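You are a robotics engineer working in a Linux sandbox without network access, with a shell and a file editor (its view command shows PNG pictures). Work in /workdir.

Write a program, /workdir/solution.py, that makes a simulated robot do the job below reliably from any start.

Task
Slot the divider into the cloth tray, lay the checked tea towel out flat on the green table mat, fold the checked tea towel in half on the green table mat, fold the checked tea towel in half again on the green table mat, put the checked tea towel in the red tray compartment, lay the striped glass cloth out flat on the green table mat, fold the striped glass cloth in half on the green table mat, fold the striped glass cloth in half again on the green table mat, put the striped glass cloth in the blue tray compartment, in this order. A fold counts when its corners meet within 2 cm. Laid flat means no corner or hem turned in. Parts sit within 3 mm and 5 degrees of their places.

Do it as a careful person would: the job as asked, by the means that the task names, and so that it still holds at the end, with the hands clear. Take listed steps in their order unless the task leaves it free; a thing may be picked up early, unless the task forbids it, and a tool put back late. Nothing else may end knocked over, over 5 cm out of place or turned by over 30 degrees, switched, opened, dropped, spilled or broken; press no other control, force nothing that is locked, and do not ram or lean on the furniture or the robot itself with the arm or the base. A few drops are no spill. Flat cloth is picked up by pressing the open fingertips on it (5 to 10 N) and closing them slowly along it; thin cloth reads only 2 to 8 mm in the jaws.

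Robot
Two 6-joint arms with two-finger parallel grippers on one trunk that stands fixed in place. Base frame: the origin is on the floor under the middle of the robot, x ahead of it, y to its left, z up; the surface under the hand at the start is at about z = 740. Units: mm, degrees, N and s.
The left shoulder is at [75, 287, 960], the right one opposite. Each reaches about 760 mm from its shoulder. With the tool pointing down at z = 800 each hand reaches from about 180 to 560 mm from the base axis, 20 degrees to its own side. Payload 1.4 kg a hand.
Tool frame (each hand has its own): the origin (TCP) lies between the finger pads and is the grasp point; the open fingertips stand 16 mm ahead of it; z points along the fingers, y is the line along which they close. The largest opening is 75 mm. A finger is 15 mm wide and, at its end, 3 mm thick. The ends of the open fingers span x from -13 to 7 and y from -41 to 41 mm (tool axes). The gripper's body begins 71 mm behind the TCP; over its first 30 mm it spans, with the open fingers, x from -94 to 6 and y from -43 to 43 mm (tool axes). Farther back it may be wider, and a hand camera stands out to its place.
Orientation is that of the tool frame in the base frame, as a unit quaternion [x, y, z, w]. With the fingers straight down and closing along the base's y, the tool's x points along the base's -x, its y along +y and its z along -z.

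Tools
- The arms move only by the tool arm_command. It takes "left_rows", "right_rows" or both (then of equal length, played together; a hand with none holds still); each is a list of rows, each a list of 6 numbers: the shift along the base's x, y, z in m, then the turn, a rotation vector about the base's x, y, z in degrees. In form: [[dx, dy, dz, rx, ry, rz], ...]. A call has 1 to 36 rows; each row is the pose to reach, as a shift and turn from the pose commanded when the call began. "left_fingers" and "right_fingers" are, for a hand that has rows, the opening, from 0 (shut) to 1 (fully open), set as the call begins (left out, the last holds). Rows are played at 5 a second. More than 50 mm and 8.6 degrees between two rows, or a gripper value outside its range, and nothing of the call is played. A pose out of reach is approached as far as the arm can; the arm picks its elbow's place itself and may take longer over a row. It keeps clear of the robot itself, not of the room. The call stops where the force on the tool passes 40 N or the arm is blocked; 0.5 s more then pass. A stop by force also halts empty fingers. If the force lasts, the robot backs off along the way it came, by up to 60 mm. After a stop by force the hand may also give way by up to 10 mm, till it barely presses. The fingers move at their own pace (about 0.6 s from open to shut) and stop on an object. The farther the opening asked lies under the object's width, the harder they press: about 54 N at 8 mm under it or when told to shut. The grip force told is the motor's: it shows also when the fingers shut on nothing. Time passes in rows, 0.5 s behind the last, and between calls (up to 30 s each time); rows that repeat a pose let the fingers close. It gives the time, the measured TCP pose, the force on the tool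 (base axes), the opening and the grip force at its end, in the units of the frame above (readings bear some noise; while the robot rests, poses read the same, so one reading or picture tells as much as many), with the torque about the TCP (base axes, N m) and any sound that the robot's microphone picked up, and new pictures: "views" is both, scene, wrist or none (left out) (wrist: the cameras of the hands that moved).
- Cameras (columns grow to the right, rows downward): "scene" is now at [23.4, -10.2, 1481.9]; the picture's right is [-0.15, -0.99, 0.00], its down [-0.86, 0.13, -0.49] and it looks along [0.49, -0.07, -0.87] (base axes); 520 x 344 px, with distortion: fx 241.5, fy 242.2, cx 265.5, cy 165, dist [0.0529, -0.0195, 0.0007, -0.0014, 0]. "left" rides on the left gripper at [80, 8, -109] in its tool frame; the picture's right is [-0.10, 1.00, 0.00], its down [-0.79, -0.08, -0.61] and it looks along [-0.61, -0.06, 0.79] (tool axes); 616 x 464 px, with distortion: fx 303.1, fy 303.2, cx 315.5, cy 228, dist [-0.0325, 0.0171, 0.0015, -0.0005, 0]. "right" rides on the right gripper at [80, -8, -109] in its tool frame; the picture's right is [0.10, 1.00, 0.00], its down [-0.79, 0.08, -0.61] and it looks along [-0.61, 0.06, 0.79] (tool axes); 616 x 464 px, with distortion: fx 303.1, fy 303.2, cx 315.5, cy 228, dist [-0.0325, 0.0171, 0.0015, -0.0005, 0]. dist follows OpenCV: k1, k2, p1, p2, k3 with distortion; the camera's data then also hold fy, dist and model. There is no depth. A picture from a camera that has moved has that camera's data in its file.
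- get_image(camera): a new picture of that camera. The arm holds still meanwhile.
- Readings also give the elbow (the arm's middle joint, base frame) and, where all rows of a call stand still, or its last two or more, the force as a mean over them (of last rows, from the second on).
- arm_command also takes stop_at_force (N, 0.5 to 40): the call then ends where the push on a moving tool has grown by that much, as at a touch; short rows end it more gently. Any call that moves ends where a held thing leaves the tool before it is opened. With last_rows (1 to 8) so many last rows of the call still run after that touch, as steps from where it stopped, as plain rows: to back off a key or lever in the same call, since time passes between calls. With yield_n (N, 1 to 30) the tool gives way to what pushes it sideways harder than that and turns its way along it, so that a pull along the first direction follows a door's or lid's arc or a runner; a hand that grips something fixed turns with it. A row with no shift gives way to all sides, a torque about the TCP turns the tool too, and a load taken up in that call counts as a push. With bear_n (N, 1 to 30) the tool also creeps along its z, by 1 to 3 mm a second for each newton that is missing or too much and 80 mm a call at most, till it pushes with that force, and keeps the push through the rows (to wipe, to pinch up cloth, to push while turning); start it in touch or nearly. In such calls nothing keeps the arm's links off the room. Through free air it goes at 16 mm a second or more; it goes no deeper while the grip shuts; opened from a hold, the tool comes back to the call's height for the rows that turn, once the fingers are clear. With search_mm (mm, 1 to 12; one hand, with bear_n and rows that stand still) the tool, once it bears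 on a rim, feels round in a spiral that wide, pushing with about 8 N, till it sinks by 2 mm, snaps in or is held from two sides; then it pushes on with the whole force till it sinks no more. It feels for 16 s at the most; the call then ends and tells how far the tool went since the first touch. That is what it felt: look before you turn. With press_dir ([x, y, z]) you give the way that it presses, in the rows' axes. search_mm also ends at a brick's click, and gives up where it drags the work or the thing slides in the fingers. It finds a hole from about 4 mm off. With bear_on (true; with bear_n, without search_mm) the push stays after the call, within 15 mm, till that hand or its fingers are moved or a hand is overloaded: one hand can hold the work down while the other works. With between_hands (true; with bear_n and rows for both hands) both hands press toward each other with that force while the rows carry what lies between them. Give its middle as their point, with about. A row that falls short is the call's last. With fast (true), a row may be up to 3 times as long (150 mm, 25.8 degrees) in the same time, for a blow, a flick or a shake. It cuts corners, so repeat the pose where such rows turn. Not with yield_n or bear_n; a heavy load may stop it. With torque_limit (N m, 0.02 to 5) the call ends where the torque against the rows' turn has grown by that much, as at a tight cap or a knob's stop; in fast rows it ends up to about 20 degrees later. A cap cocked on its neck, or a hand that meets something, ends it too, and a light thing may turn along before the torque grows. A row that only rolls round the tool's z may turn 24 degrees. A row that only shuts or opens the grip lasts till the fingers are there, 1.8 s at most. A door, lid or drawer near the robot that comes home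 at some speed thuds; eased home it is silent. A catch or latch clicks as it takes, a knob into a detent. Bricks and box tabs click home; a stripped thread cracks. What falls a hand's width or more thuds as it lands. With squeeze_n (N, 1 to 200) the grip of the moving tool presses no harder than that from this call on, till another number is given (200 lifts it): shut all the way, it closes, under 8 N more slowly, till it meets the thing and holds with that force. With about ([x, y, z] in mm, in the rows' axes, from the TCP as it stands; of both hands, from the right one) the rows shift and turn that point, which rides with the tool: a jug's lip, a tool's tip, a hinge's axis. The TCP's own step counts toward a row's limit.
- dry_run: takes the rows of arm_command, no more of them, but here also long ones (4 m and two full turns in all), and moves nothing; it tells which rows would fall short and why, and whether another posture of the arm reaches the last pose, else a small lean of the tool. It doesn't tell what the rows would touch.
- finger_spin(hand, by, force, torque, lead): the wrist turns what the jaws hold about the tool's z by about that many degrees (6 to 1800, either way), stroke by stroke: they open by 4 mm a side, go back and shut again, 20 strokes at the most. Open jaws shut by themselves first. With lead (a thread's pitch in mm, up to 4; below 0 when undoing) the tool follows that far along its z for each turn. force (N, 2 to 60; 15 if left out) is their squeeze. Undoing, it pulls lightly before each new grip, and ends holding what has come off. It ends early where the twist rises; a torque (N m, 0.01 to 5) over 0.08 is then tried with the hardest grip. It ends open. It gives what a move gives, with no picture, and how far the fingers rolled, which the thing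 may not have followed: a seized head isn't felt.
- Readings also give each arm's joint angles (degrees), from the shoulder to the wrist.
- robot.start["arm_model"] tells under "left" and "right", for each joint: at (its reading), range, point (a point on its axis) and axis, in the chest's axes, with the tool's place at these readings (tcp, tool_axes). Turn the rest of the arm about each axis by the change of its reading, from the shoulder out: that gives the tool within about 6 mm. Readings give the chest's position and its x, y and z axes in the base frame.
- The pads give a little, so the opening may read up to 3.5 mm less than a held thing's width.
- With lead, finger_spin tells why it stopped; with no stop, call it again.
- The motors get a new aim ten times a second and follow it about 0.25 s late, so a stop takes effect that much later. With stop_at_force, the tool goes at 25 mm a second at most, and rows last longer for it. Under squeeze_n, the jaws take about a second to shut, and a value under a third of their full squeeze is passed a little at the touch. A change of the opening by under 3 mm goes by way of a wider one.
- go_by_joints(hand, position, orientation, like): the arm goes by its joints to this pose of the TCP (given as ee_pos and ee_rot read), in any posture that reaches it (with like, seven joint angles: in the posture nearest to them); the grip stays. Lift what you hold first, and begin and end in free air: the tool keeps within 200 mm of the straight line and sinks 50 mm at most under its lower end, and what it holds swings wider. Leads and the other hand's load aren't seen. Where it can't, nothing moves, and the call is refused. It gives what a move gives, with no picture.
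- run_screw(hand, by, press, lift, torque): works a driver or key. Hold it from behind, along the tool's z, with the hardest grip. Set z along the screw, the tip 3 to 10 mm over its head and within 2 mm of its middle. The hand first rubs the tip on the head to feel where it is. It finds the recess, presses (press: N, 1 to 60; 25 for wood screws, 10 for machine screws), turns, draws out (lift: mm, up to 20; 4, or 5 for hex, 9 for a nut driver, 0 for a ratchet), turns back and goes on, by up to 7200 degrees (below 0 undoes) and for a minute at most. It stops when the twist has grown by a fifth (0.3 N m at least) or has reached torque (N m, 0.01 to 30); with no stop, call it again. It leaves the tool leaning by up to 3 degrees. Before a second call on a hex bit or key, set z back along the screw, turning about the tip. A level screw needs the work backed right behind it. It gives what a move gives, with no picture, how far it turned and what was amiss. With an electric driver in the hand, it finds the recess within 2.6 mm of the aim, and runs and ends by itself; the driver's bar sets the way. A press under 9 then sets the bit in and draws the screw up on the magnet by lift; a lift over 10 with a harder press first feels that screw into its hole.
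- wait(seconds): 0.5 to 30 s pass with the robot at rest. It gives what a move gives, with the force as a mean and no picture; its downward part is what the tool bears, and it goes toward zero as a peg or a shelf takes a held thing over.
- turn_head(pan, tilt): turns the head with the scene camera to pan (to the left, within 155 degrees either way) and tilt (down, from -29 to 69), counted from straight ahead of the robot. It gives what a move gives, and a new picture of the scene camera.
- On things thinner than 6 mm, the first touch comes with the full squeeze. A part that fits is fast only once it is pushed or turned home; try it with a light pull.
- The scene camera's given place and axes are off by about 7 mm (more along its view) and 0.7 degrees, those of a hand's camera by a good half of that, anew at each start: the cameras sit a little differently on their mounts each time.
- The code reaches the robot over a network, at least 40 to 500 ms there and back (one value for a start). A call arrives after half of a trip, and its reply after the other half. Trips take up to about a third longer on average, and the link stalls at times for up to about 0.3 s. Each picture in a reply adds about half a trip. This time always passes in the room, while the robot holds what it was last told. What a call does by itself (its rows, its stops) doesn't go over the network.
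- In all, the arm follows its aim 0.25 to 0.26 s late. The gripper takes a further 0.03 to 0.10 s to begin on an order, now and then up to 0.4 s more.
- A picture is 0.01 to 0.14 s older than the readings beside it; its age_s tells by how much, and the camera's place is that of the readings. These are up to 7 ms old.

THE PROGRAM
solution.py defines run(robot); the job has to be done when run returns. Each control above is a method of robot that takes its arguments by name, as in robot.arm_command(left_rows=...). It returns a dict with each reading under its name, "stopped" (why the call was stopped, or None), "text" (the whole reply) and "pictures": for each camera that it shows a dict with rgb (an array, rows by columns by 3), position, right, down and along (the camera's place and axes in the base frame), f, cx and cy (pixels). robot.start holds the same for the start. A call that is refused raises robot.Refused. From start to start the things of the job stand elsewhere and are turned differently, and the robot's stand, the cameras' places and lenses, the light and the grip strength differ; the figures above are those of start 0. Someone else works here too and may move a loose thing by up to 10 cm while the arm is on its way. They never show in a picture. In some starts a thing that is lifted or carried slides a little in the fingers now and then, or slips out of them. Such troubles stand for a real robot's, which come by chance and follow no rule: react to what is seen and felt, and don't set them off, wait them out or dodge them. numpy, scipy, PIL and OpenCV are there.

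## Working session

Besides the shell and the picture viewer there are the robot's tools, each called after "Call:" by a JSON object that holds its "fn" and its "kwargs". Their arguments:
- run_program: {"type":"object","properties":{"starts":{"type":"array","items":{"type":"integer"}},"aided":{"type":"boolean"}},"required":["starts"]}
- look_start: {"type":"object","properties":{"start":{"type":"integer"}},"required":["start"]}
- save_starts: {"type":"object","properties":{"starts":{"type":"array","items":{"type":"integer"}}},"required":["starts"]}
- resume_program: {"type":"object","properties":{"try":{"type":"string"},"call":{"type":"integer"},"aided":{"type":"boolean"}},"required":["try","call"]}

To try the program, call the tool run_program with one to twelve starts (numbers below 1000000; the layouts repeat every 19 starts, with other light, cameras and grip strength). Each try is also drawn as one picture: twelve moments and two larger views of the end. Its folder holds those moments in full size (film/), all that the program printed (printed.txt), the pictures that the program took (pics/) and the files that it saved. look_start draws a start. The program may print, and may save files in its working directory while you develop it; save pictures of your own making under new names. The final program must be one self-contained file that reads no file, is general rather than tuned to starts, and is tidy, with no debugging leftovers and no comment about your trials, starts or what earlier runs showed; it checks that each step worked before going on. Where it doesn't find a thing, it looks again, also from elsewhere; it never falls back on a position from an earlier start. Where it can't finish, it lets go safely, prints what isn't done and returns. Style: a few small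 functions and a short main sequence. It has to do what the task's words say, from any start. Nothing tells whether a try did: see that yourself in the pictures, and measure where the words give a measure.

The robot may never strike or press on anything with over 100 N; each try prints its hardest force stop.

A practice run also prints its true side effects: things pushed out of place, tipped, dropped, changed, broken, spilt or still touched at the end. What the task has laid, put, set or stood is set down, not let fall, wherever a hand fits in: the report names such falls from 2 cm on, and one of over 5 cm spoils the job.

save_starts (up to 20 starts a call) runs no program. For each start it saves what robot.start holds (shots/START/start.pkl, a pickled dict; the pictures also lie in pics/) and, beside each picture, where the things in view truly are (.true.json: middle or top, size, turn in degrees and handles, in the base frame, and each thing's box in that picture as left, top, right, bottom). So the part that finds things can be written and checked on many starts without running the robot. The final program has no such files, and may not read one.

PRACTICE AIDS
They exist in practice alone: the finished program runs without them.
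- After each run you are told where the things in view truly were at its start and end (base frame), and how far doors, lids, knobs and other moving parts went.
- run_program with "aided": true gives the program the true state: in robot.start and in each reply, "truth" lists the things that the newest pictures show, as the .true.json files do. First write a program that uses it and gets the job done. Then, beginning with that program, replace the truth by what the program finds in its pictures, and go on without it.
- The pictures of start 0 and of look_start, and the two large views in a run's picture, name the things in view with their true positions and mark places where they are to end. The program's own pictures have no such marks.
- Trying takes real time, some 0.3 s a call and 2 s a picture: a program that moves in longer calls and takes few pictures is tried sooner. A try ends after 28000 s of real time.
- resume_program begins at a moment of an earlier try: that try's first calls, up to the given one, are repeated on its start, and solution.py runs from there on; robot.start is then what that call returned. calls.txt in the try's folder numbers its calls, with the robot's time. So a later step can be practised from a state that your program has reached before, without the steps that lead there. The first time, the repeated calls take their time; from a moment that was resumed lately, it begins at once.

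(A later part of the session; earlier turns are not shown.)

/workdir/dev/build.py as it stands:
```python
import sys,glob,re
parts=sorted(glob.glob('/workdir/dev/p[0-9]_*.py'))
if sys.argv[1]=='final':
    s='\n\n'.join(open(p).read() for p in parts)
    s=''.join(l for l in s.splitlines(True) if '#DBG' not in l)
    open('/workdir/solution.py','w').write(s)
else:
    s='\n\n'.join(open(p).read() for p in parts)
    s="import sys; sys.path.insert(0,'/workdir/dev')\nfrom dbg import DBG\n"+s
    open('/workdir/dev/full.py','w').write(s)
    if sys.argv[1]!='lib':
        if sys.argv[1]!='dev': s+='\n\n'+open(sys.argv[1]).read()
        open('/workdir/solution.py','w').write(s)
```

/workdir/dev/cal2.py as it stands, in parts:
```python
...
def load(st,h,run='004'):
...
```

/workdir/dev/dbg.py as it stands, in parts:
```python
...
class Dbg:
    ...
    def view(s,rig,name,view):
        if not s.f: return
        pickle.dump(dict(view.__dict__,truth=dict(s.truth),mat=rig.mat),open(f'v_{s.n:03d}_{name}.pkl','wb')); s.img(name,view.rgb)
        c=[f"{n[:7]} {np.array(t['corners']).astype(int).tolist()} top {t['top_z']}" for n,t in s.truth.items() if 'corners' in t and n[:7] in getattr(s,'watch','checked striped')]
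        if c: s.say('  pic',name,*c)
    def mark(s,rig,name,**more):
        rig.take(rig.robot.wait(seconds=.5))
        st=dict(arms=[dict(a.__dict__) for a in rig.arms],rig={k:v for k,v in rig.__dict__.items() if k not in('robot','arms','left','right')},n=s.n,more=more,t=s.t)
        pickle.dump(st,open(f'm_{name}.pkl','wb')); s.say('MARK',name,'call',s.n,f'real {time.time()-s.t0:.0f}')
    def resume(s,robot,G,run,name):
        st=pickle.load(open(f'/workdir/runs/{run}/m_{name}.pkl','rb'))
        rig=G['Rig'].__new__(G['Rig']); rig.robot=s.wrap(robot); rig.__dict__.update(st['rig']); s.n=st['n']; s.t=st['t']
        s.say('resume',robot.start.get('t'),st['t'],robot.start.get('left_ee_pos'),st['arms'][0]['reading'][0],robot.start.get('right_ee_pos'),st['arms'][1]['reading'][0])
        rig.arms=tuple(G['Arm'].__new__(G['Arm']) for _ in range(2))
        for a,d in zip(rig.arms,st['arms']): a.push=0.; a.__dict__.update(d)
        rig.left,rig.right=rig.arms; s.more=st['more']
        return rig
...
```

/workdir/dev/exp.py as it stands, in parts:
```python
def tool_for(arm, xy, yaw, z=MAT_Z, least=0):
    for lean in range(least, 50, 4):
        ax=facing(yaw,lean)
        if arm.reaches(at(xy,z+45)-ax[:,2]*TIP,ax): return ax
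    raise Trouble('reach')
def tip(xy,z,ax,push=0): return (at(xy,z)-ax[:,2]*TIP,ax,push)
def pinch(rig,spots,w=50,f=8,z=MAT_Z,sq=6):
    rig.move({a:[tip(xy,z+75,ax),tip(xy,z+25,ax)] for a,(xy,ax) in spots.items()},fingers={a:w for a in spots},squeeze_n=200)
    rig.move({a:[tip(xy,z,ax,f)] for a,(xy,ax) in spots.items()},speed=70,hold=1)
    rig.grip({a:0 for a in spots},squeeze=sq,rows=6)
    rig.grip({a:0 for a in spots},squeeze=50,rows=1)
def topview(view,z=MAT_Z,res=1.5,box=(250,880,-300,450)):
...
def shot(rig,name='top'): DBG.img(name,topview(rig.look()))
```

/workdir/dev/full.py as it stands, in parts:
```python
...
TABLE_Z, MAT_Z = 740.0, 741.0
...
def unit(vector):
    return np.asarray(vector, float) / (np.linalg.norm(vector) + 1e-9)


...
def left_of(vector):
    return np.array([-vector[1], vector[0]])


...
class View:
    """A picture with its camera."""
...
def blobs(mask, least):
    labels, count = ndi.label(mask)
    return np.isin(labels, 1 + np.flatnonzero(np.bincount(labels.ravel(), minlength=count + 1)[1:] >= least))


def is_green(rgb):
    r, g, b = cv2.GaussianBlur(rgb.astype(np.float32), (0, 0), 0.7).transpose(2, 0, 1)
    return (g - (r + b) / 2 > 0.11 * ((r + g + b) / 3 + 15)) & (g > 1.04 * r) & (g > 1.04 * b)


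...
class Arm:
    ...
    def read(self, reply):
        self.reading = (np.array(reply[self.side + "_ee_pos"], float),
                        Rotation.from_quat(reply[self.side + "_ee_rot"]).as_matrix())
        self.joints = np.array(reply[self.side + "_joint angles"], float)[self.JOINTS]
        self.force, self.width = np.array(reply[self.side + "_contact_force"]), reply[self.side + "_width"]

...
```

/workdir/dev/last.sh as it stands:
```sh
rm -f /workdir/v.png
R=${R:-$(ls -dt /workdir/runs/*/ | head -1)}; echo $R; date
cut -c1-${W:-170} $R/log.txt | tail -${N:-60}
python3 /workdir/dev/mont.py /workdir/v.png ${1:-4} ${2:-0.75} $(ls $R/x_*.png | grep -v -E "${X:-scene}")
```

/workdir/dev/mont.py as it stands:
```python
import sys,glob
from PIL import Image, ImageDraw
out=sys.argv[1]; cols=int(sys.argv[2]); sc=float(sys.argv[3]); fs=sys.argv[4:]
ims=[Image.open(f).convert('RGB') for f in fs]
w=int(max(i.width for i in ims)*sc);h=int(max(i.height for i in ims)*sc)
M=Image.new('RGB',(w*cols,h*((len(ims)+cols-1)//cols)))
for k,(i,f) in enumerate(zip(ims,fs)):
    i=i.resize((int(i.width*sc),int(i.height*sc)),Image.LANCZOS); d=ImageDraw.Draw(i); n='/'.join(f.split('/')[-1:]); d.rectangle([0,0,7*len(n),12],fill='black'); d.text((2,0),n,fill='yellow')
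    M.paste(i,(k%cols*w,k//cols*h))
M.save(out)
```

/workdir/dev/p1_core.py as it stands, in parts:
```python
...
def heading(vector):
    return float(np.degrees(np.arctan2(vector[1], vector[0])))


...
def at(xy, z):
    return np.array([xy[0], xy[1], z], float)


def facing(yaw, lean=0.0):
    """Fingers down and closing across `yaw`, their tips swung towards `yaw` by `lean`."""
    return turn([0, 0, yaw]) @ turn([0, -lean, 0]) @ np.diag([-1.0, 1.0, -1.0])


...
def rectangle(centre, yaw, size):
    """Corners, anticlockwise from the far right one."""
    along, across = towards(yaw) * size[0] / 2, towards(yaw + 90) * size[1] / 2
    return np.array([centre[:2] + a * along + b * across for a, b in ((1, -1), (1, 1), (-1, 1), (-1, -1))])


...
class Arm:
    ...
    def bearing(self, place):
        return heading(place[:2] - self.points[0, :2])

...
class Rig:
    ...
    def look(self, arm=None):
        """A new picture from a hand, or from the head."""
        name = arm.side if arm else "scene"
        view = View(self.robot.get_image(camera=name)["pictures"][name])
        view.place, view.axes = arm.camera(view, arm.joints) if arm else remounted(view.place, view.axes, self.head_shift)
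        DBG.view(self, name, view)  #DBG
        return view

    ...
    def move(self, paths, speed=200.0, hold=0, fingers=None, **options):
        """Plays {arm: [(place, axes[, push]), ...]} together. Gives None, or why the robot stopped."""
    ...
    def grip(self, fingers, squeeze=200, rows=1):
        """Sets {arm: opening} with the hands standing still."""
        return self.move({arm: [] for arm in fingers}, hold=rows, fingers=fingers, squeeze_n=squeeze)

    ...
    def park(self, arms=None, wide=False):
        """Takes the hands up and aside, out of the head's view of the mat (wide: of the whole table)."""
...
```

View /workdir/v.png

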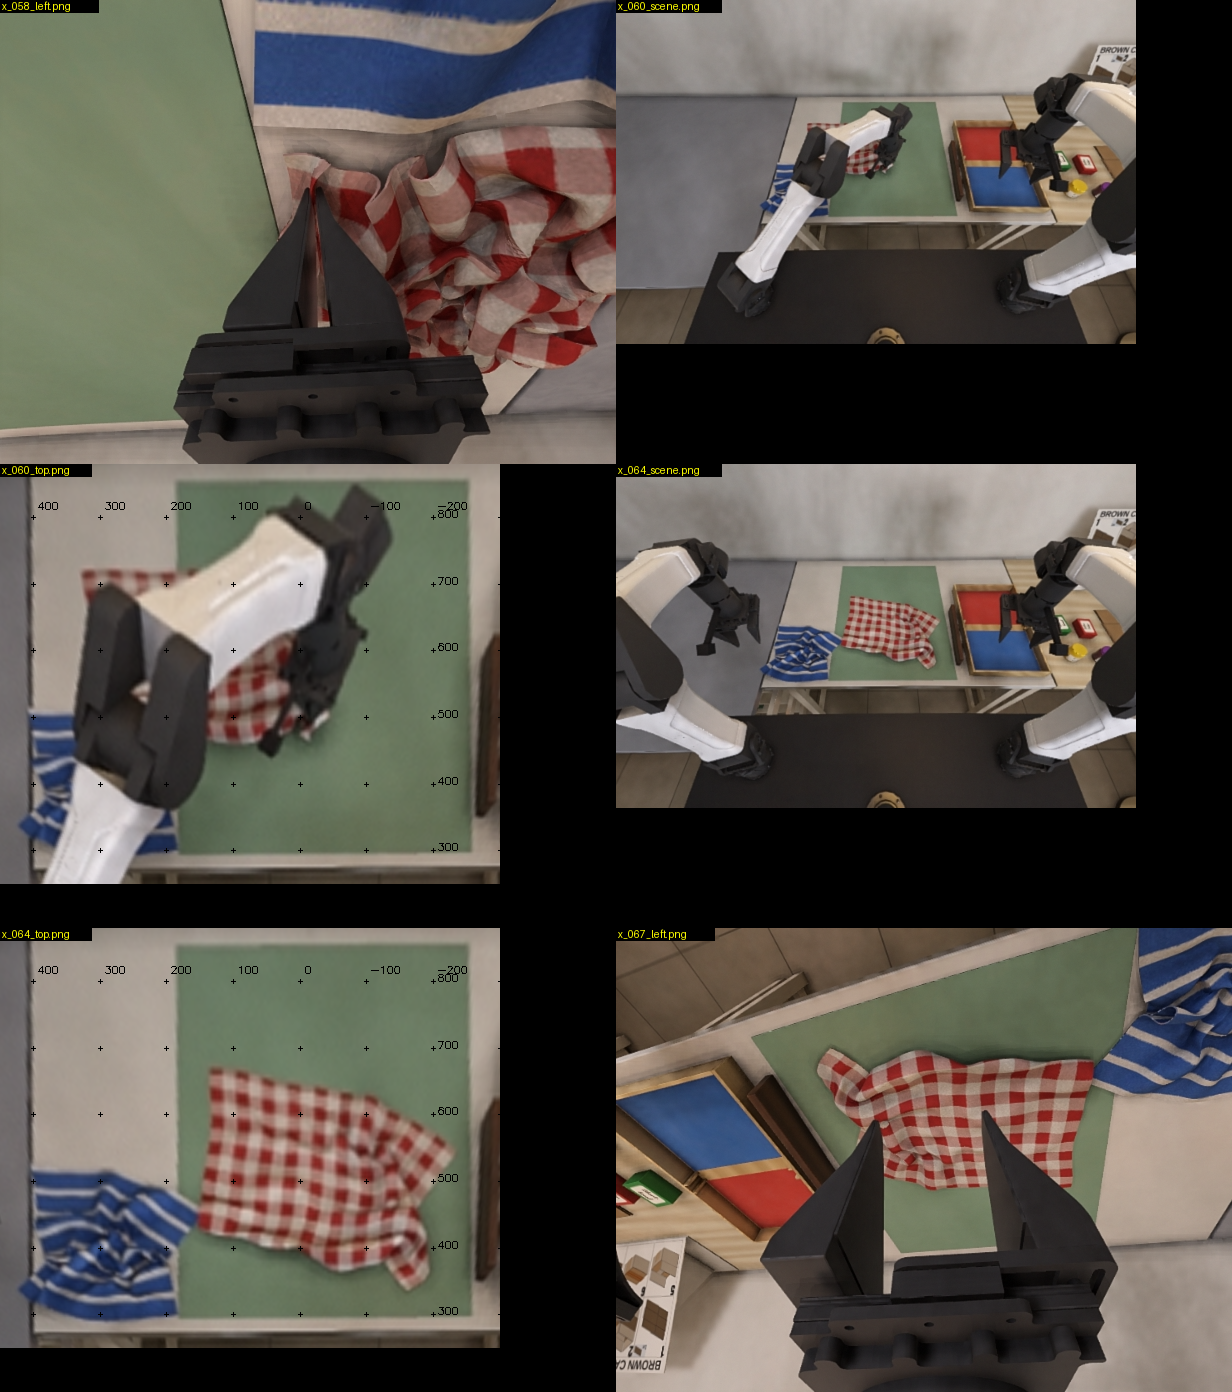

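```bash
cd /workdir; cat > dev/p3_cloth.py <<'EOF'
# ---------------------------------------------------------------- seeing cloth

class Plan:
    """A picture redrawn as a map of the table."""

    def __init__(self, view, z=MAT_Z + 2, step=2.0, box=(230, 890, -300, 520)):
        self.origin, self.step = np.array([box[0], box[2]], float), step
        self.places = np.stack(np.meshgrid(np.arange(*box[:2], step), np.arange(*box[2:], step), indexing="ij"), -1)
        pixels = view.pixels(np.c_[self.places.reshape(-1, 2), np.full(self.places[..., 0].size, z)])
        pixels = pixels.reshape(self.places.shape).astype(np.float32)
        self.rgb = cv2.remap(view.rgb, pixels[..., 0], pixels[..., 1], cv2.INTER_CUBIC)
        self.seen = ((pixels > 1) & (pixels < np.array(view.rgb.shape[1::-1]) - 2)).all(2)

    def inside(self, corners, margin=0.0):
        """The cells within an anticlockwise polygon."""
        return np.all([(self.places - a) @ left_of(unit(b - a)) > margin for a, b in zip(corners, np.roll(corners, -1, 0))], 0)

    def border(self, mask):
        contours, _ = cv2.findContours(mask.astype(np.uint8), cv2.RETR_EXTERNAL, cv2.CHAIN_APPROX_NONE)
        return self.origin + self.step * max(contours, key=cv2.contourArea)[:, 0, ::-1]


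def dyed(rgb, colour):
    r, g, b = cv2.GaussianBlur(rgb.astype(np.float32), (0, 0), 0.7).transpose(2, 0, 1) + 8
    return (r > 1.35 * g) & (r > 1.35 * b) & (g < 1.2 * b) if colour == "red" else (b > 1.25 * r) & (b > 1.1 * g)


def closed(mask, radius):
    return ndi.distance_transform_edt(ndi.distance_transform_edt(~mask) <= radius) > radius


def cloth_mask(plan, mat, colour):
    """The cloth of that colour: on the mat all that is not green, beside it what its pattern spans."""
    beside_tray = (plan.places - mat[0]) @ unit(mat[1] - mat[0]) > 3
    own = blobs(dyed(plan.rgb, colour) & beside_tray, 60 / plan.step ** 2)
    other = blobs(dyed(plan.rgb, "blue" if colour == "red" else "red") & beside_tray, 60 / plan.step ** 2)
    mask = closed(own, 24 / plan.step) | plan.inside(mat, 4) & ~is_green(plan.rgb) & plan.seen
    if other.any():
        mask &= ndi.distance_transform_edt(~own) < ndi.distance_transform_edt(~other)
    labels, count = ndi.label(ndi.binary_opening(mask, iterations=2))
    votes = np.bincount(labels[own], minlength=count + 2)[1:]
    return ndi.binary_fill_holes(labels == 1 + votes.argmax()) if votes.max() * plan.step ** 2 > 1500 else None


def four_corners(border):
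    """The widest quadrangle within a border, anticlockwise, with blurred corners sharpened."""
    hull = cv2.convexHull(border.astype(np.float32))[:, 0].astype(float)
    cross = hull[:, None, 0] * hull[:, 1] - hull[:, None, 1] * hull[:, 0]
    areas = cross[:, :, None] + cross[None] + cross.T[:, None]
    i, j = np.unravel_index(np.ptp(areas, axis=2).argmax(), cross.shape)
    corners = hull[[i, areas[i, j].argmin(), j, areas[i, j].argmax()]]
    sharp = corners.copy()
    for k, corner in enumerate(corners):
        distances, lines = np.linalg.norm(border - corner, axis=1), []
        sides = [unit(corners[(k + turn_by) % 4] - corner) for turn_by in (-1, 1)]
        for side, other in (sides, sides[::-1]):
            run = border[(distances > 10) & (distances < 45) & ((border - corner) @ (side - other) > 0)]
            if len(run) > 5:
                normal = np.linalg.svd(run - run.mean(0))[2][1]
                lines.append(np.r_[normal, normal @ run.mean(0)])
        if len(lines) == 2:
            meeting = np.linalg.lstsq(np.array(lines)[:, :2], np.array(lines)[:, 2], rcond=None)[0]
            if np.linalg.norm(meeting - corner) < 8:
                sharp[k] = meeting
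    return sharp
EOF
cat > dev/off.py <<'EOF'
import sys,pickle,glob,os; sys.path.insert(0,'/workdir/dev')
os.system('python3 /workdir/dev/build.py lib')
from full import *
def loadview(f):
    d=pickle.load(open(f,'rb')); v=View.__new__(View); v.__dict__.update(d); return v
def draw(plan,border=None,pts=(),sc=2,lines=()):
    im=np.ascontiguousarray(cv2.resize(plan.rgb,None,fx=sc,fy=sc,interpolation=cv2.INTER_CUBIC))
    P=lambda p:tuple(np.round(((np.array(p)[:2]-plan.origin)/plan.step+.5)*sc-.5).astype(int)[::-1].tolist())
    if border is not None:
        for p in border[::2]: cv2.circle(im,P(p),0,(255,255,0))
    for p in pts: cv2.drawMarker(im,P(p),(0,0,0),0,9)
    for q in lines: cv2.polylines(im,[np.array([P(p) for p in q])],True,(0,255,255))
    return np.ascontiguousarray(im[::-1,::-1])
def save(ims,cols=2,f='/workdir/v.png'):
    h=max(i.shape[0] for i in ims); w=max(i.shape[1] for i in ims); M=np.zeros((h*((len(ims)+cols-1)//cols),w*cols,3),np.uint8)
    for k,i in enumerate(ims): M[k//cols*h:k//cols*h+i.shape[0],k%cols*w:k%cols*w+i.shape[1]]=i
    cv2.imwrite(f,M[...,::-1])
EOF
cat > /tmp/t.py <<'EOF'
exec(open('/workdir/dev/off.py').read())
v=loadview('runs/012_start1/v_064_scene.pkl'); ims=[]
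for c in('red','blue'):
    p=Plan(v); m=cloth_mask(p,v.mat,c); b=p.border(m); q=four_corners(b); print(q,m.sum()*4); ims.append(draw(p,b,q))
save(ims)
EOF
python3 /tmp/t.py
```

```text
[[ 334.  -164. ]
 [ 552.  -232. ]
 [ 676.   130. ]
 [ 422.   153.4]] 91416
[[299.9 184.7]
 [464.  156. ]
 [513.5 399.6]
 [334.  420. ]] 44312
```

View /workdir/v.png

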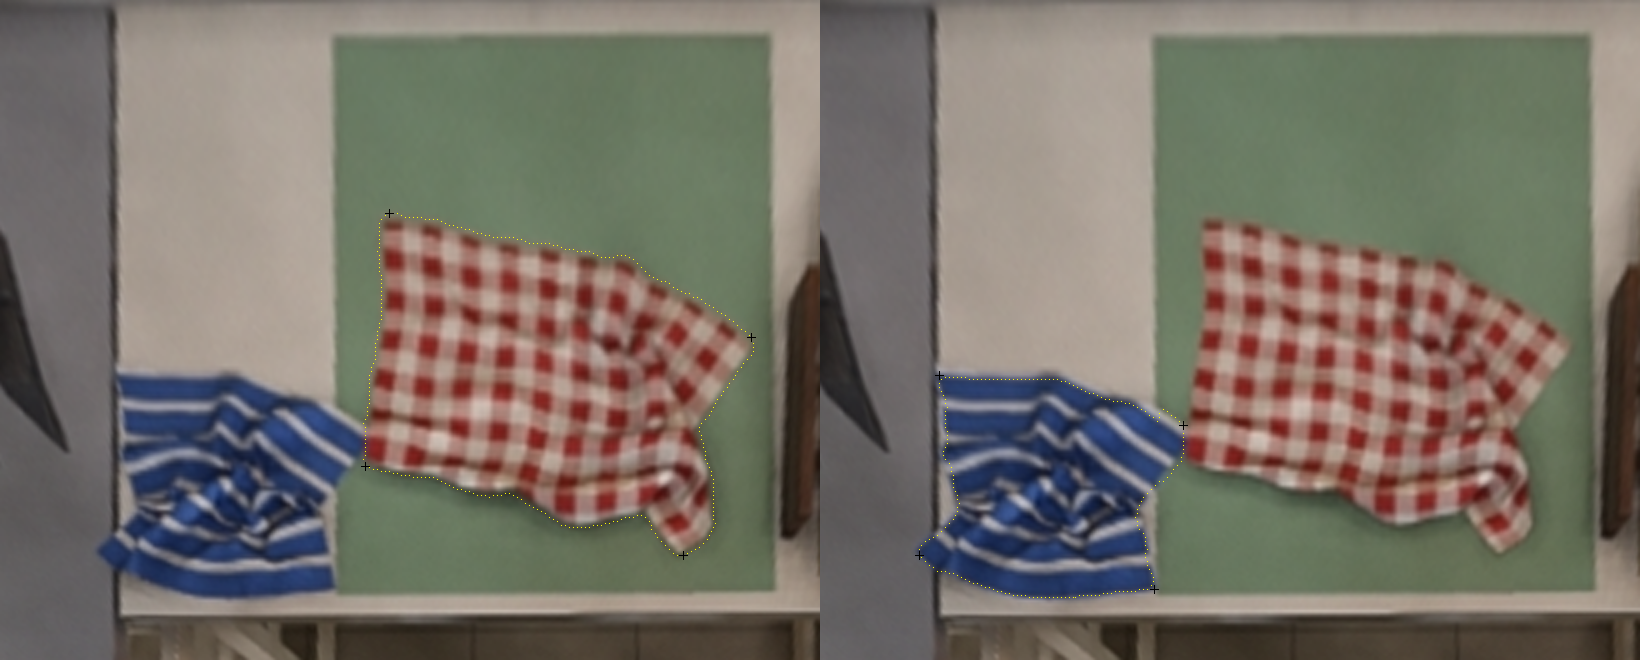

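```bash
cd /workdir; cat >> dev/exp.py <<'EOF'
def see(rig,colour,name='top'):
    v=rig.look(); p=Plan(v); m=cloth_mask(p,rig.mat,colour); b=p.border(m); q=four_corners(b)
    q=np.roll(q,-np.argmax(q@np.array([1,-1.])),0)
    DBG.say('see',q.round().tolist(),np.linalg.norm(q-np.roll(q,-1,0),axis=1),m.sum()*4); DBG.img(name,topview(v,res=1.2,box=(270,750,-290,260)))
    return q
def inset(q,k,a,b=None):
    return q[k]+unit(q[(k+1)%4]-q[k])*a+unit(q[k-1]-q[k])*(a if b is None else b)
def slide(rig,jobs,f=4,w=16):
    ax={a:tool_for(a,max(p,key=lambda x:np.linalg.norm(x-a.points[0,:2])),a.bearing(p[0])) for a,p in jobs.items()}
    rig.move({a:[tip(p[0],MAT_Z+75,ax[a]),tip(p[0],MAT_Z+25,ax[a])] for a,p in jobs.items()},fingers={a:w for a in jobs},squeeze_n=200)
    rig.move({a:[tip(p[0],MAT_Z,ax[a],f)] for a,p in jobs.items()},speed=70,hold=1)
    rig.move({a:[tip(p[1],MAT_Z,ax[a],f)] for a,p in jobs.items()},speed=70,hold=1)
    rig.move({a:[tip(p[1],MAT_Z+40,ax[a])] for a,p in jobs.items()},speed=100)
EOF
cat > dev/e3.py <<'EOF'
exec(open('/workdir/dev/exp.py').read())
def run(robot):
    rig=DBG.resume(robot,globals(),'012_start1','kite'); L,R=rig.arms; DBG.watch='checked'
    T=rectangle(rig.mat_centre+[-115,0],rig.mat_yaw,(280,400))
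    for kl,kr in ((2,3),(1,0),(2,3)):
        q=see(rig,'red')
        slide(rig,{L:(inset(q,kl,25),inset(T,kl,21)),R:(inset(q,kr,25),inset(T,kr,21))}); rig.park()
    q=see(rig,'red')
    DBG.mark(rig,'flat')
    a,b=(q[1]+q[2])/2,(q[0]+q[3])/2; u=unit(b-a); a=a+u*20; b=b-u*20
    al,ar=facing(heading(u)),facing(heading(-u))
    pinch(rig,{L:(a,al),R:(b,ar)}); rig.look(L)
    f=np.array([1,0.])
    P=lambda dx,z,s=5:{L:tip(a+f*dx-u*s,z,al),R:tip(b+f*dx+u*s,z,ar)}
    def go(*ps,**k): rig.move({h:[p[h] for p in ps] for h in (L,R)},**k)
    go(P(0,780),P(0,900),P(50,900),speed=100,hold=3); shot(rig); rig.look(L)
    go(P(30,870),P(-70,775),P(-110,750,2),P(-115,743,0),speed=80,hold=1); rig.look(L)
    rig.grip({L:50,R:50}); rig.park(); see(rig,'red')
    DBG.mark(rig,'half')
    rig.move({L:[(at((330,0),930),facing(-10))]},hold=2); rig.look(L)
EOF
python3 dev/build.py dev/e3.py
```

```text
(no output)
```

Call:
{"fn": "resume_program", "kwargs": {"try": "012_start1", "call": 65, "aided": true}}

```text
start 1: the program ran to its end; ended at 180 s after 36 calls; force stops 0; side effects: none; picture: runs/013_start1/film.png
truly, at the start (base frame, mm): cloth tray middle [502.0, -422.0, 760.0], turned -91.0 degrees; tray divider middle [465.0, -266.0, 766.0], turned -3.0 degrees; checked tea towel middle [607.0, 301.0, 754.0]; green table mat top [575.0, -30.0, 741.0], turned -90.0 degrees; red tray compartment top [600.0, -423.0, 746.0], turned -91.0 degrees; striped glass cloth middle [398.0, 305.0, 750.0]; blue tray compartment top [404.0, -420.0, 746.0], turned -91.0 degrees
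truly, at the end (base frame, mm): cloth tray middle [502.0, -422.0, 760.0], turned -91.0 degrees; tray divider middle [465.0, -266.0, 766.0], turned -3.0 degrees; checked tea towel middle [431.0, -34.0, 746.0]; green table mat top [575.0, -30.0, 741.0], turned -90.0 degrees; red tray compartment top [600.0, -423.0, 746.0], turned -91.0 degrees; striped glass cloth middle [398.0, 302.0, 750.0]; blue tray compartment top [404.0, -420.0, 746.0], turned -91.0 degrees; lemon curd jar middle [385.0, -660.0, 766.0], turned -90.0 degrees; shortbread box middle [505.0, -660.0, 756.0], turned 3.0 degrees
```

```bash
cd /workdir; N=70 bash dev/last.sh 3 0.9
```

```text
/workdir/runs/013_start1/
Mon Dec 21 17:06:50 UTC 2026
[65 105s] resume 99.3 104.7 [328.9, 360.5, 959.7] [329.9 360.9 958.6] [319.8, -351.1, 962.3] [ 319.8 -351.1  962.2]
[66 105s]   pic scene checked [[340, -157, 743], [570, -234, 742], [675, 101, 742], [400, 161, 742]] top 787.0
[66 105s] see [[579.0, -242.0], [681.0, 99.0], [402.0, 156.0], [338.0, -164.0]] [355.5 285.3 326.3 253.5] 93408
[67 103s]   . slide |l [422.9 127.3 784.5] e[1.3 0.9 2.5] F[-6.5  2.3  1.7] w16.6 |r [ 365.9 -145.7  783.6] e[-0.8  1.5  1.6] F[-0.3  0.1  1.8] w15.8 
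[68 105s]   . slide |l [423.1 126.4 760.1] e[ 1.5 -0.1  3.1] F[ 4.  -1.3  4.2] w16.6 |r [ 364.7 -146.4  758.7] e[-2.   0.7  1.7] F[0.5 0.2 4.8] w15.8 
[69 108s]   . slide |l [356.1 135.8 760.3] e[15.6 -7.4  3.3] F[ 2.1 -1.5  4.4] w15.3 |r [ 348.3 -206.1  758.6] e[5.3 8.8 1.6] F[2.4 3.2 5.1] w15.7 
[70 110s]   . slide |l [340.4 143.3 793.9] e[-0.1  0.2 -3.1] F[-4.7  1.5 -0.3] w15.4 |r [ 342.7 -213.   796.3] e[-0.2  1.9 -0.7] F[-1.9 -0.6 -1.7] w15.8 
[71 113s]   . run.park |l [324.5 354.7 959.5] e[ 0.5 -1.4 -0.5] F[-2.5 -0.5 -0.6] w15.4 |r [ 325.3 -357.1  959.8] e[ 1.3 -1.  -0.2] F[ 2.6 -0.7 -0.3] w15.8 
[72 113s]   pic scene checked [[323, -222, 754], [571, -234, 742], [627, 144, 742], [328, 160, 742]] top 774.0
[72 113s] see [[582.0, -243.0], [633.0, 144.0], [324.0, 150.0], [332.0, -239.0]] [389.9 309.4 389.  249.7] 109116
[73 117s]   . slide |l [602.5 121.8 784.3] e[3.6 0.1 3.7] F[-10.6   3.9  -0.5] w15.4 |r [ 558.6 -216.3  783.1] e[0.6 1.5 1.2] F[-1.1 -0.1  1. ] w15.8 
[74 119s]   . slide |l [597.2 124.  759.9] e[-1.6  2.3  4.3] F[-1.1  0.1  4.4] w15.4 |r [ 553.6 -217.5  758.2] e[-4.4  0.3  1.3] F[-0.6 -0.2  4.2] w15.8 
[75 121s]   . slide |l [583.7 139.8 759.9] e[11.4 -7.   4.3] F[ 2.2 -1.5  4.8] w15.3 |r [ 570.3 -214.7  758. ] e[-8.4 -1.1  1.2] F[-5.9 -1.8  4.7] w15.7 
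[76 123s]   . slide |l [571.8 146.5 791.6] e[-0.5 -0.3 -4. ] F[-3.1  0.5 -0.9] w15.4 |r [ 579.3 -212.6  798.7] e[0.6 1.  1.9] F[-10.2  -1.    1.8] w15.7 
[77 126s]   . run.park |l [324.6 354.1 960. ] e[ 0.6 -2.   0. ] F[-0.4 -0.1 -0.3] w15.4 |r [ 324.8 -356.9  964.1] e[ 0.8 -0.7  4.1] F[1.9 0.1 0.9] w15.7 
[78 126s]   pic scene checked [[326, 158, 742], [324, -224, 753], [588, -230, 742], [615, 160, 742]] top 769.0
[78 126s] see [[598.0, -237.0], [619.0, 161.0], [324.0, 150.0], [333.0, -241.0]] [399.3 295.6 391.2 265.4] 112012
[79 130s]   . slide |l [350.5 126.6 784.2] e[0.9 0.6 2.2] F[ 0.  -0.2  1.3] w15.4 |r [ 356.7 -216.   781.8] e[-0.7 -0.2 -0.2] F[-3.9 -0.7  2.3] w15.7 
[80 132s]   . slide |l [350.4 126.8 759.9] e[0.8 0.9 2.9] F[-0.4  0.9  6.2] w15.4 |r [ 356.8 -216.4  758.5] e[-0.6 -0.6  1.5] F[-0.9  0.   4.8] w15.7 
[81 134s]   . slide |l [349.  135.2 759.9] e[ 8.5 -8.   2.9] F[ 1.4 -2.5  6.7] w15.3 |r [ 352.8 -214.4  758.8] e[9.9 0.5 1.8] F[0.5 0.4 5.6] w15.7 
[82 135s]   . slide |l [338.9 143.1 795.8] e[-1.6 -0.  -1.2] F[ 0.7 -0.8 -1.4] w15.4 |r [ 343.6 -216.1  794.7] e[ 0.7 -1.3 -2.3] F[-1.8 -0.8 -0.4] w15.7 
[83 138s]   . run.park |l [324.5 358.7 963.5] e[0.5 2.5 3.5] F[ 0.7 -0.2 -0.7] w15.4 |r [ 325.1 -356.8  957.7] e[ 1.1 -0.7 -2.3] F[-1.6  0.1 -2.2] w15.7 
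[84 138s]   pic scene checked [[319, -224, 752], [588, -230, 742], [618, 159, 742], [323, 164, 742]] top 766.0
[84 138s] see [[599.0, -237.0], [624.0, 159.0], [320.0, 154.0], [324.0, -232.0]] [397.  304.2 386.  275.1] 115040
[85 140s] MARK flat call 85 real 86
[86 145s]   . pinch |l [472.  138.  783.3] e[0.4 1.4 1.3] F[-6.7  3.   1.2] w49.6 |r [ 464.  -214.5  783.7] e[1.9 0.  1.7] F[-4.9 -1.5  1.6] w49.8 
[87 147s]   . pinch |l [467.8 137.8 759.2] e[-3.7  1.2  2.2] F[-2.8  0.1  9. ] w49.5 |r [ 455.9 -214.1  757.8] e[-6.2  0.5  0.8] F[3.6 1.6 9.3] w49.6 
[88 153s]   . pinch.grip |l [472.5 137.1 758.9] e[1.  0.6 1.9] F[-2.9  0.3  8.5] w2.8 |r [ 460.4 -215.1  757.4] e[-1.7 -0.6  0.4] F[-0.3  1.   7.9] w3.0 
[89 154s]   . pinch.grip |l [472.4 136.9 759. ] e[0.8 0.3 2. ] F[-2.5  0.5  8.4] w2.2 |r [ 460.4 -215.1  757.4] e[-1.7 -0.6  0.4] F[-0.6  0.   9.1] w3.0 
[90 154s]   pic left checked [[317, -222, 751], [571, -235, 742], [606, 165, 742], [345, 171, 742]] top 765.0
[91 160s]   . go |l [519.5 142.6 915.1] e[-2.1  1.  -0.9] F[-2.2  0.1 -0.6] w2.2 |r [ 512.5 -221.2  916. ] e[ 0.6 -1.7  0. ] F[-3.6 -1.3 -1.3] w3.0 
[92 160s]   pic scene checked [[486, -218, 754], [516, -228, 886], [533, 167, 765], [527, 165, 766]] top 913.0
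[93 160s]   pic left checked [[486, -218, 754], [516, -228, 886], [533, 167, 765], [528, 164, 766]] top 913.0
[94 166s]   . go |l [363.4 136.2 762.7] e[ 6.8 -0.3  3.7] F[0.4 1.  3.3] w2.2 |r [ 349.6 -213.3  760.4] e[2.5 1.2 1.4] F[ 0.7 -0.3  0.7] w2.9 
[95 166s]   pic left checked [[346, -224, 743], [475, -228, 744], [498, 166, 743], [364, 154, 745]] top 760.0
[96 168s]   . run.grip |l [358.  138.4 760.8] e[1.5 1.8 1.8] F[-1.7  0.8  2.4] w49.6 |r [ 347.5 -214.4  759.9] e[0.4 0.2 0.9] F[-0.3  0.1  1.2] w49.6 
[97 173s]   . run.park |l [323.4 354.8 956.9] e[-0.6 -1.3 -3.1] F[-4.1 -0.3 -1.7] w49.6 |r [ 324.8 -354.4  959.5] e[ 0.8  1.8 -0.5] F[-1.5  1.1 -0.9] w50.0 
[98 173s]   pic scene checked [[349, -230, 748], [485, -223, 744], [514, 161, 744], [366, 159, 754]] top 760.0
[98 173s] see [[498.0, -245.0], [521.0, 158.0], [364.0, 146.0], [350.0, -234.0]] [404.  157.3 380.3 148.1] 60988
[99 176s] MARK half call 99 real 144
[100 179s]   . run |l [330.6  -0.1 929.6] e[ 0.6 -0.1 -0.4] F[-2.4  1.2 -1.2] w49.6 
[101 179s]   pic left checked [[349, -230, 748], [485, -223, 744], [514, 161, 744], [366, 159, 754]] top 760.0
```

View /workdir/v.png

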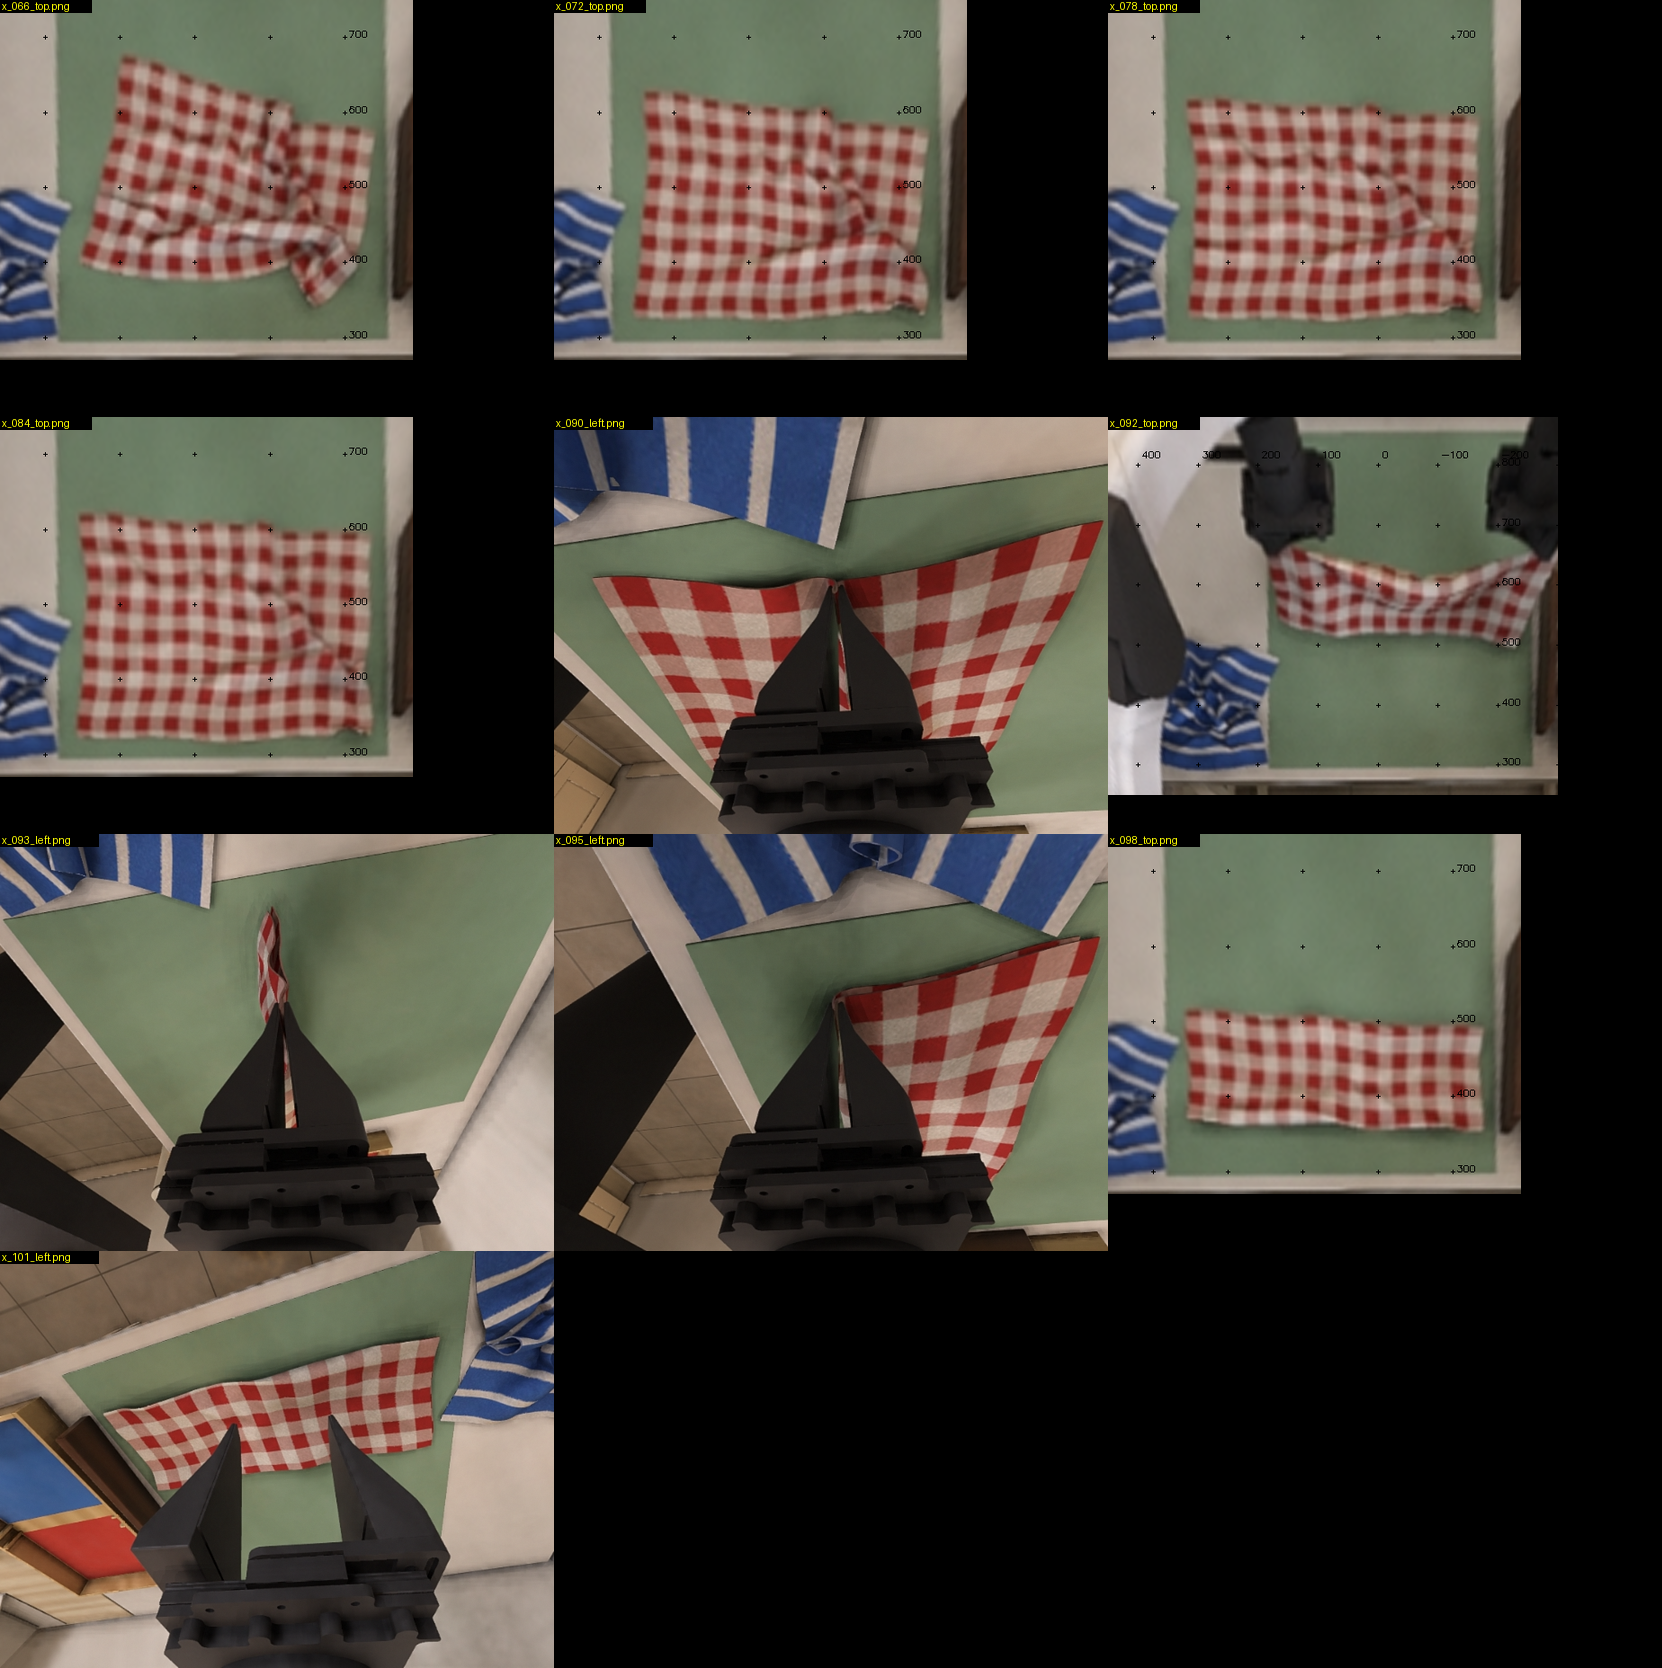

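```bash
cd /workdir; cat > dev/e4.py <<'EOF'
exec(open('/workdir/dev/exp.py').read())
def run(robot):
    rig=DBG.resume(robot,globals(),'013_start1','half'); L,R=rig.arms; DBG.watch='checked'
    q=see(rig,'red'); c=q.mean(0); u=unit(q[1]+q[2]-q[0]-q[3]); ax=tool_for(R,c,heading(u)-90); DBG.say(c,u,ax)
    rig.move({L:[(at((400,260),830),facing(90,-10))]},fingers={L:75})
    pinch(rig,{R:(c,ax)}); rig.look(R); rig.look(L)
    P=lambda d,z:tip(c+u*d,z,ax)
    rig.move({R:[P(0,800)]},speed=100,hold=2); rig.look(L)
    rig.move({R:[P(0,955),P(60,955)]},speed=100,hold=3); rig.look(L); rig.look(R)
    rig.move({R:[P(30,920),P(-110,780),P(-140,752),P(-145,745)]},speed=80,hold=1); rig.look(L); rig.look(R)
    rig.grip({R:50}); rig.park([R]); rig.look(L); rig.park([L]); see(rig,'red')
    DBG.mark(rig,'quarter')
    rig.move({R:[(at((330,-60),900),facing(0))]},hold=2); rig.look(R)
EOF
python3 dev/build.py dev/e4.py
```

```text
(no output)
```

Call:
{"fn": "resume_program", "kwargs": {"try": "013_start1", "call": 99, "aided": true}}

```text
start 1: the program ran to its end; ended at 222 s after 24 calls; force stops 0; side effects: none; picture: runs/014_start1/film.png
truly, at the start (base frame, mm): cloth tray middle [502.0, -422.0, 760.0], turned -91.0 degrees; tray divider middle [465.0, -266.0, 766.0], turned -3.0 degrees; checked tea towel middle [607.0, 301.0, 754.0]; green table mat top [575.0, -30.0, 741.0], turned -90.0 degrees; red tray compartment top [600.0, -423.0, 746.0], turned -91.0 degrees; striped glass cloth middle [398.0, 305.0, 750.0]; blue tray compartment top [404.0, -420.0, 746.0], turned -91.0 degrees
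truly, at the end (base frame, mm): cloth tray middle [502.0, -422.0, 760.0], turned -91.0 degrees; tray divider middle [465.0, -266.0, 766.0], turned -3.0 degrees; checked tea towel middle [439.0, -102.0, 749.0]; green table mat top [575.0, -30.0, 741.0], turned -90.0 degrees; red tray compartment top [600.0, -423.0, 746.0], turned -91.0 degrees; striped glass cloth middle [398.0, 302.0, 750.0]
```

```bash
cd /workdir; N=70 bash dev/last.sh 3 0.9
```

```text
/workdir/runs/014_start1/
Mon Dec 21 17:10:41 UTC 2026
[99 176s] resume 173.4 175.5 [328.2, 358.3, 956.7] [327.9 359.1 956.2] [320.3, -348.4, 959.4] [ 320.8 -348.   959.5]
[100 176s]   pic scene checked [[349, -228, 752], [486, -225, 744], [519, 160, 744], [371, 158, 754]] top 762.0
[100 176s] see [[496.0, -236.0], [526.0, 152.0], [370.0, 148.0], [352.0, -236.0]] [389.2 156.1 384.4 144. ] 60548
[100 176s] [436. -43.] [0.1 1. ] [[-1.   0.1  0. ]
 [ 0.1  1.   0. ]
 [ 0.   0.  -1. ]]
[101 178s]   . run |l [401.6 260.6 830.5] e[1.6 0.6 0.5] F[1.9 2.  1.2] w74.9 
[102 181s]   . pinch |r [439.1 -44.8 783.9] e[ 3.1 -1.8  1.9] F[-1.1 -0.8  1.1] w50.0 
[103 183s]   . pinch |r [435.8 -47.6 758.5] e[-0.2 -4.6  1.5] F[-1.  -1.3  9.2] w49.9 
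[104 188s]   . pinch.grip |r [436.3 -45.2 758.3] e[ 0.3 -2.2  1.3] F[-2.2 -1.1  9.3] w17.0 
[105 190s]   . pinch.grip |r [436.4 -47.5 758.7] e[ 0.4 -4.5  1.7] F[7.3 4.8 7.3] w3.7 
[106 190s]   pic right checked [[347, -207, 752], [489, -208, 748], [516, 144, 744], [383, 145, 747]] top 770.0
[107 190s]   pic left checked [[347, -207, 752], [489, -208, 748], [516, 144, 744], [383, 145, 747]] top 770.0
[108 193s]   . run |r [435.8 -45.  811.3] e[-0.2 -2.  -4.7] F[-0.7 -0.3 -0.4] w3.7 
[109 193s]   pic left checked [[345, -188, 752], [486, -191, 748], [537, 107, 743], [386, 131, 750]] top 816.0
[110 198s]   . run |r [439.   16.1 971.5] e[-0.7 -0.7  0.5] F[-2.4 -1.7 -1.7] w3.7 
[111 198s]   pic left checked [[375, 13, 928], [507, -28, 801], [555, 2, 810], [444, 81, 798]] top 982.0
[112 198s]   pic right checked [[375, 14, 928], [507, -27, 800], [555, 3, 810], [428, 79, 821]] top 982.0
[113 205s]   . run |r [ 431.  -185.4  764.4] e[4.  2.4 3.4] F[0.8 0.6 2.2] w3.7 
[114 205s]   pic left checked [[356, -174, 750], [506, -195, 757], [532, 0, 744], [409, 19, 759]] top 772.0
[115 205s]   pic right checked [[356, -174, 750], [506, -195, 757], [532, 0, 744], [409, 19, 759]] top 772.0
[116 208s]   . run.grip |r [ 428.6 -187.2  762.5] e[1.6 0.5 1.5] F[-1.1 -0.5  0.3] w50.0 
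[117 211s]   . run.park |r [ 326.4 -354.7  956.3] e[ 2.4  1.4 -3.7] F[1.7 0.4 0.9] w50.0 
[118 211s]   pic left checked [[352, -173, 749], [508, -196, 752], [532, 0, 744], [407, 21, 757]] top 772.0
[119 216s]   . run.park |l [324.6 355.7 958.9] e[ 0.6 -0.4 -1.1] F[ 3.4  0.8 -0.1] w74.9 
[120 216s]   pic scene checked [[352, -173, 749], [508, -196, 752], [532, 0, 744], [407, 21, 757]] top 772.0
[120 216s] see [[522.0, -203.0], [560.0, -40.0], [409.0, 22.0], [354.0, -185.0]] [167.7 163.  215.3 169.3] 38284
[121 218s] MARK quarter call 121 real 183
[122 221s]   . run |r [330.7 -59.1 901.9] e[0.7 0.9 1.9] F[-2.2 -2.  -0.3] w50.0 
[123 221s]   pic right checked [[352, -173, 749], [508, -196, 752], [532, 0, 744], [407, 21, 757]] top 772.0
```

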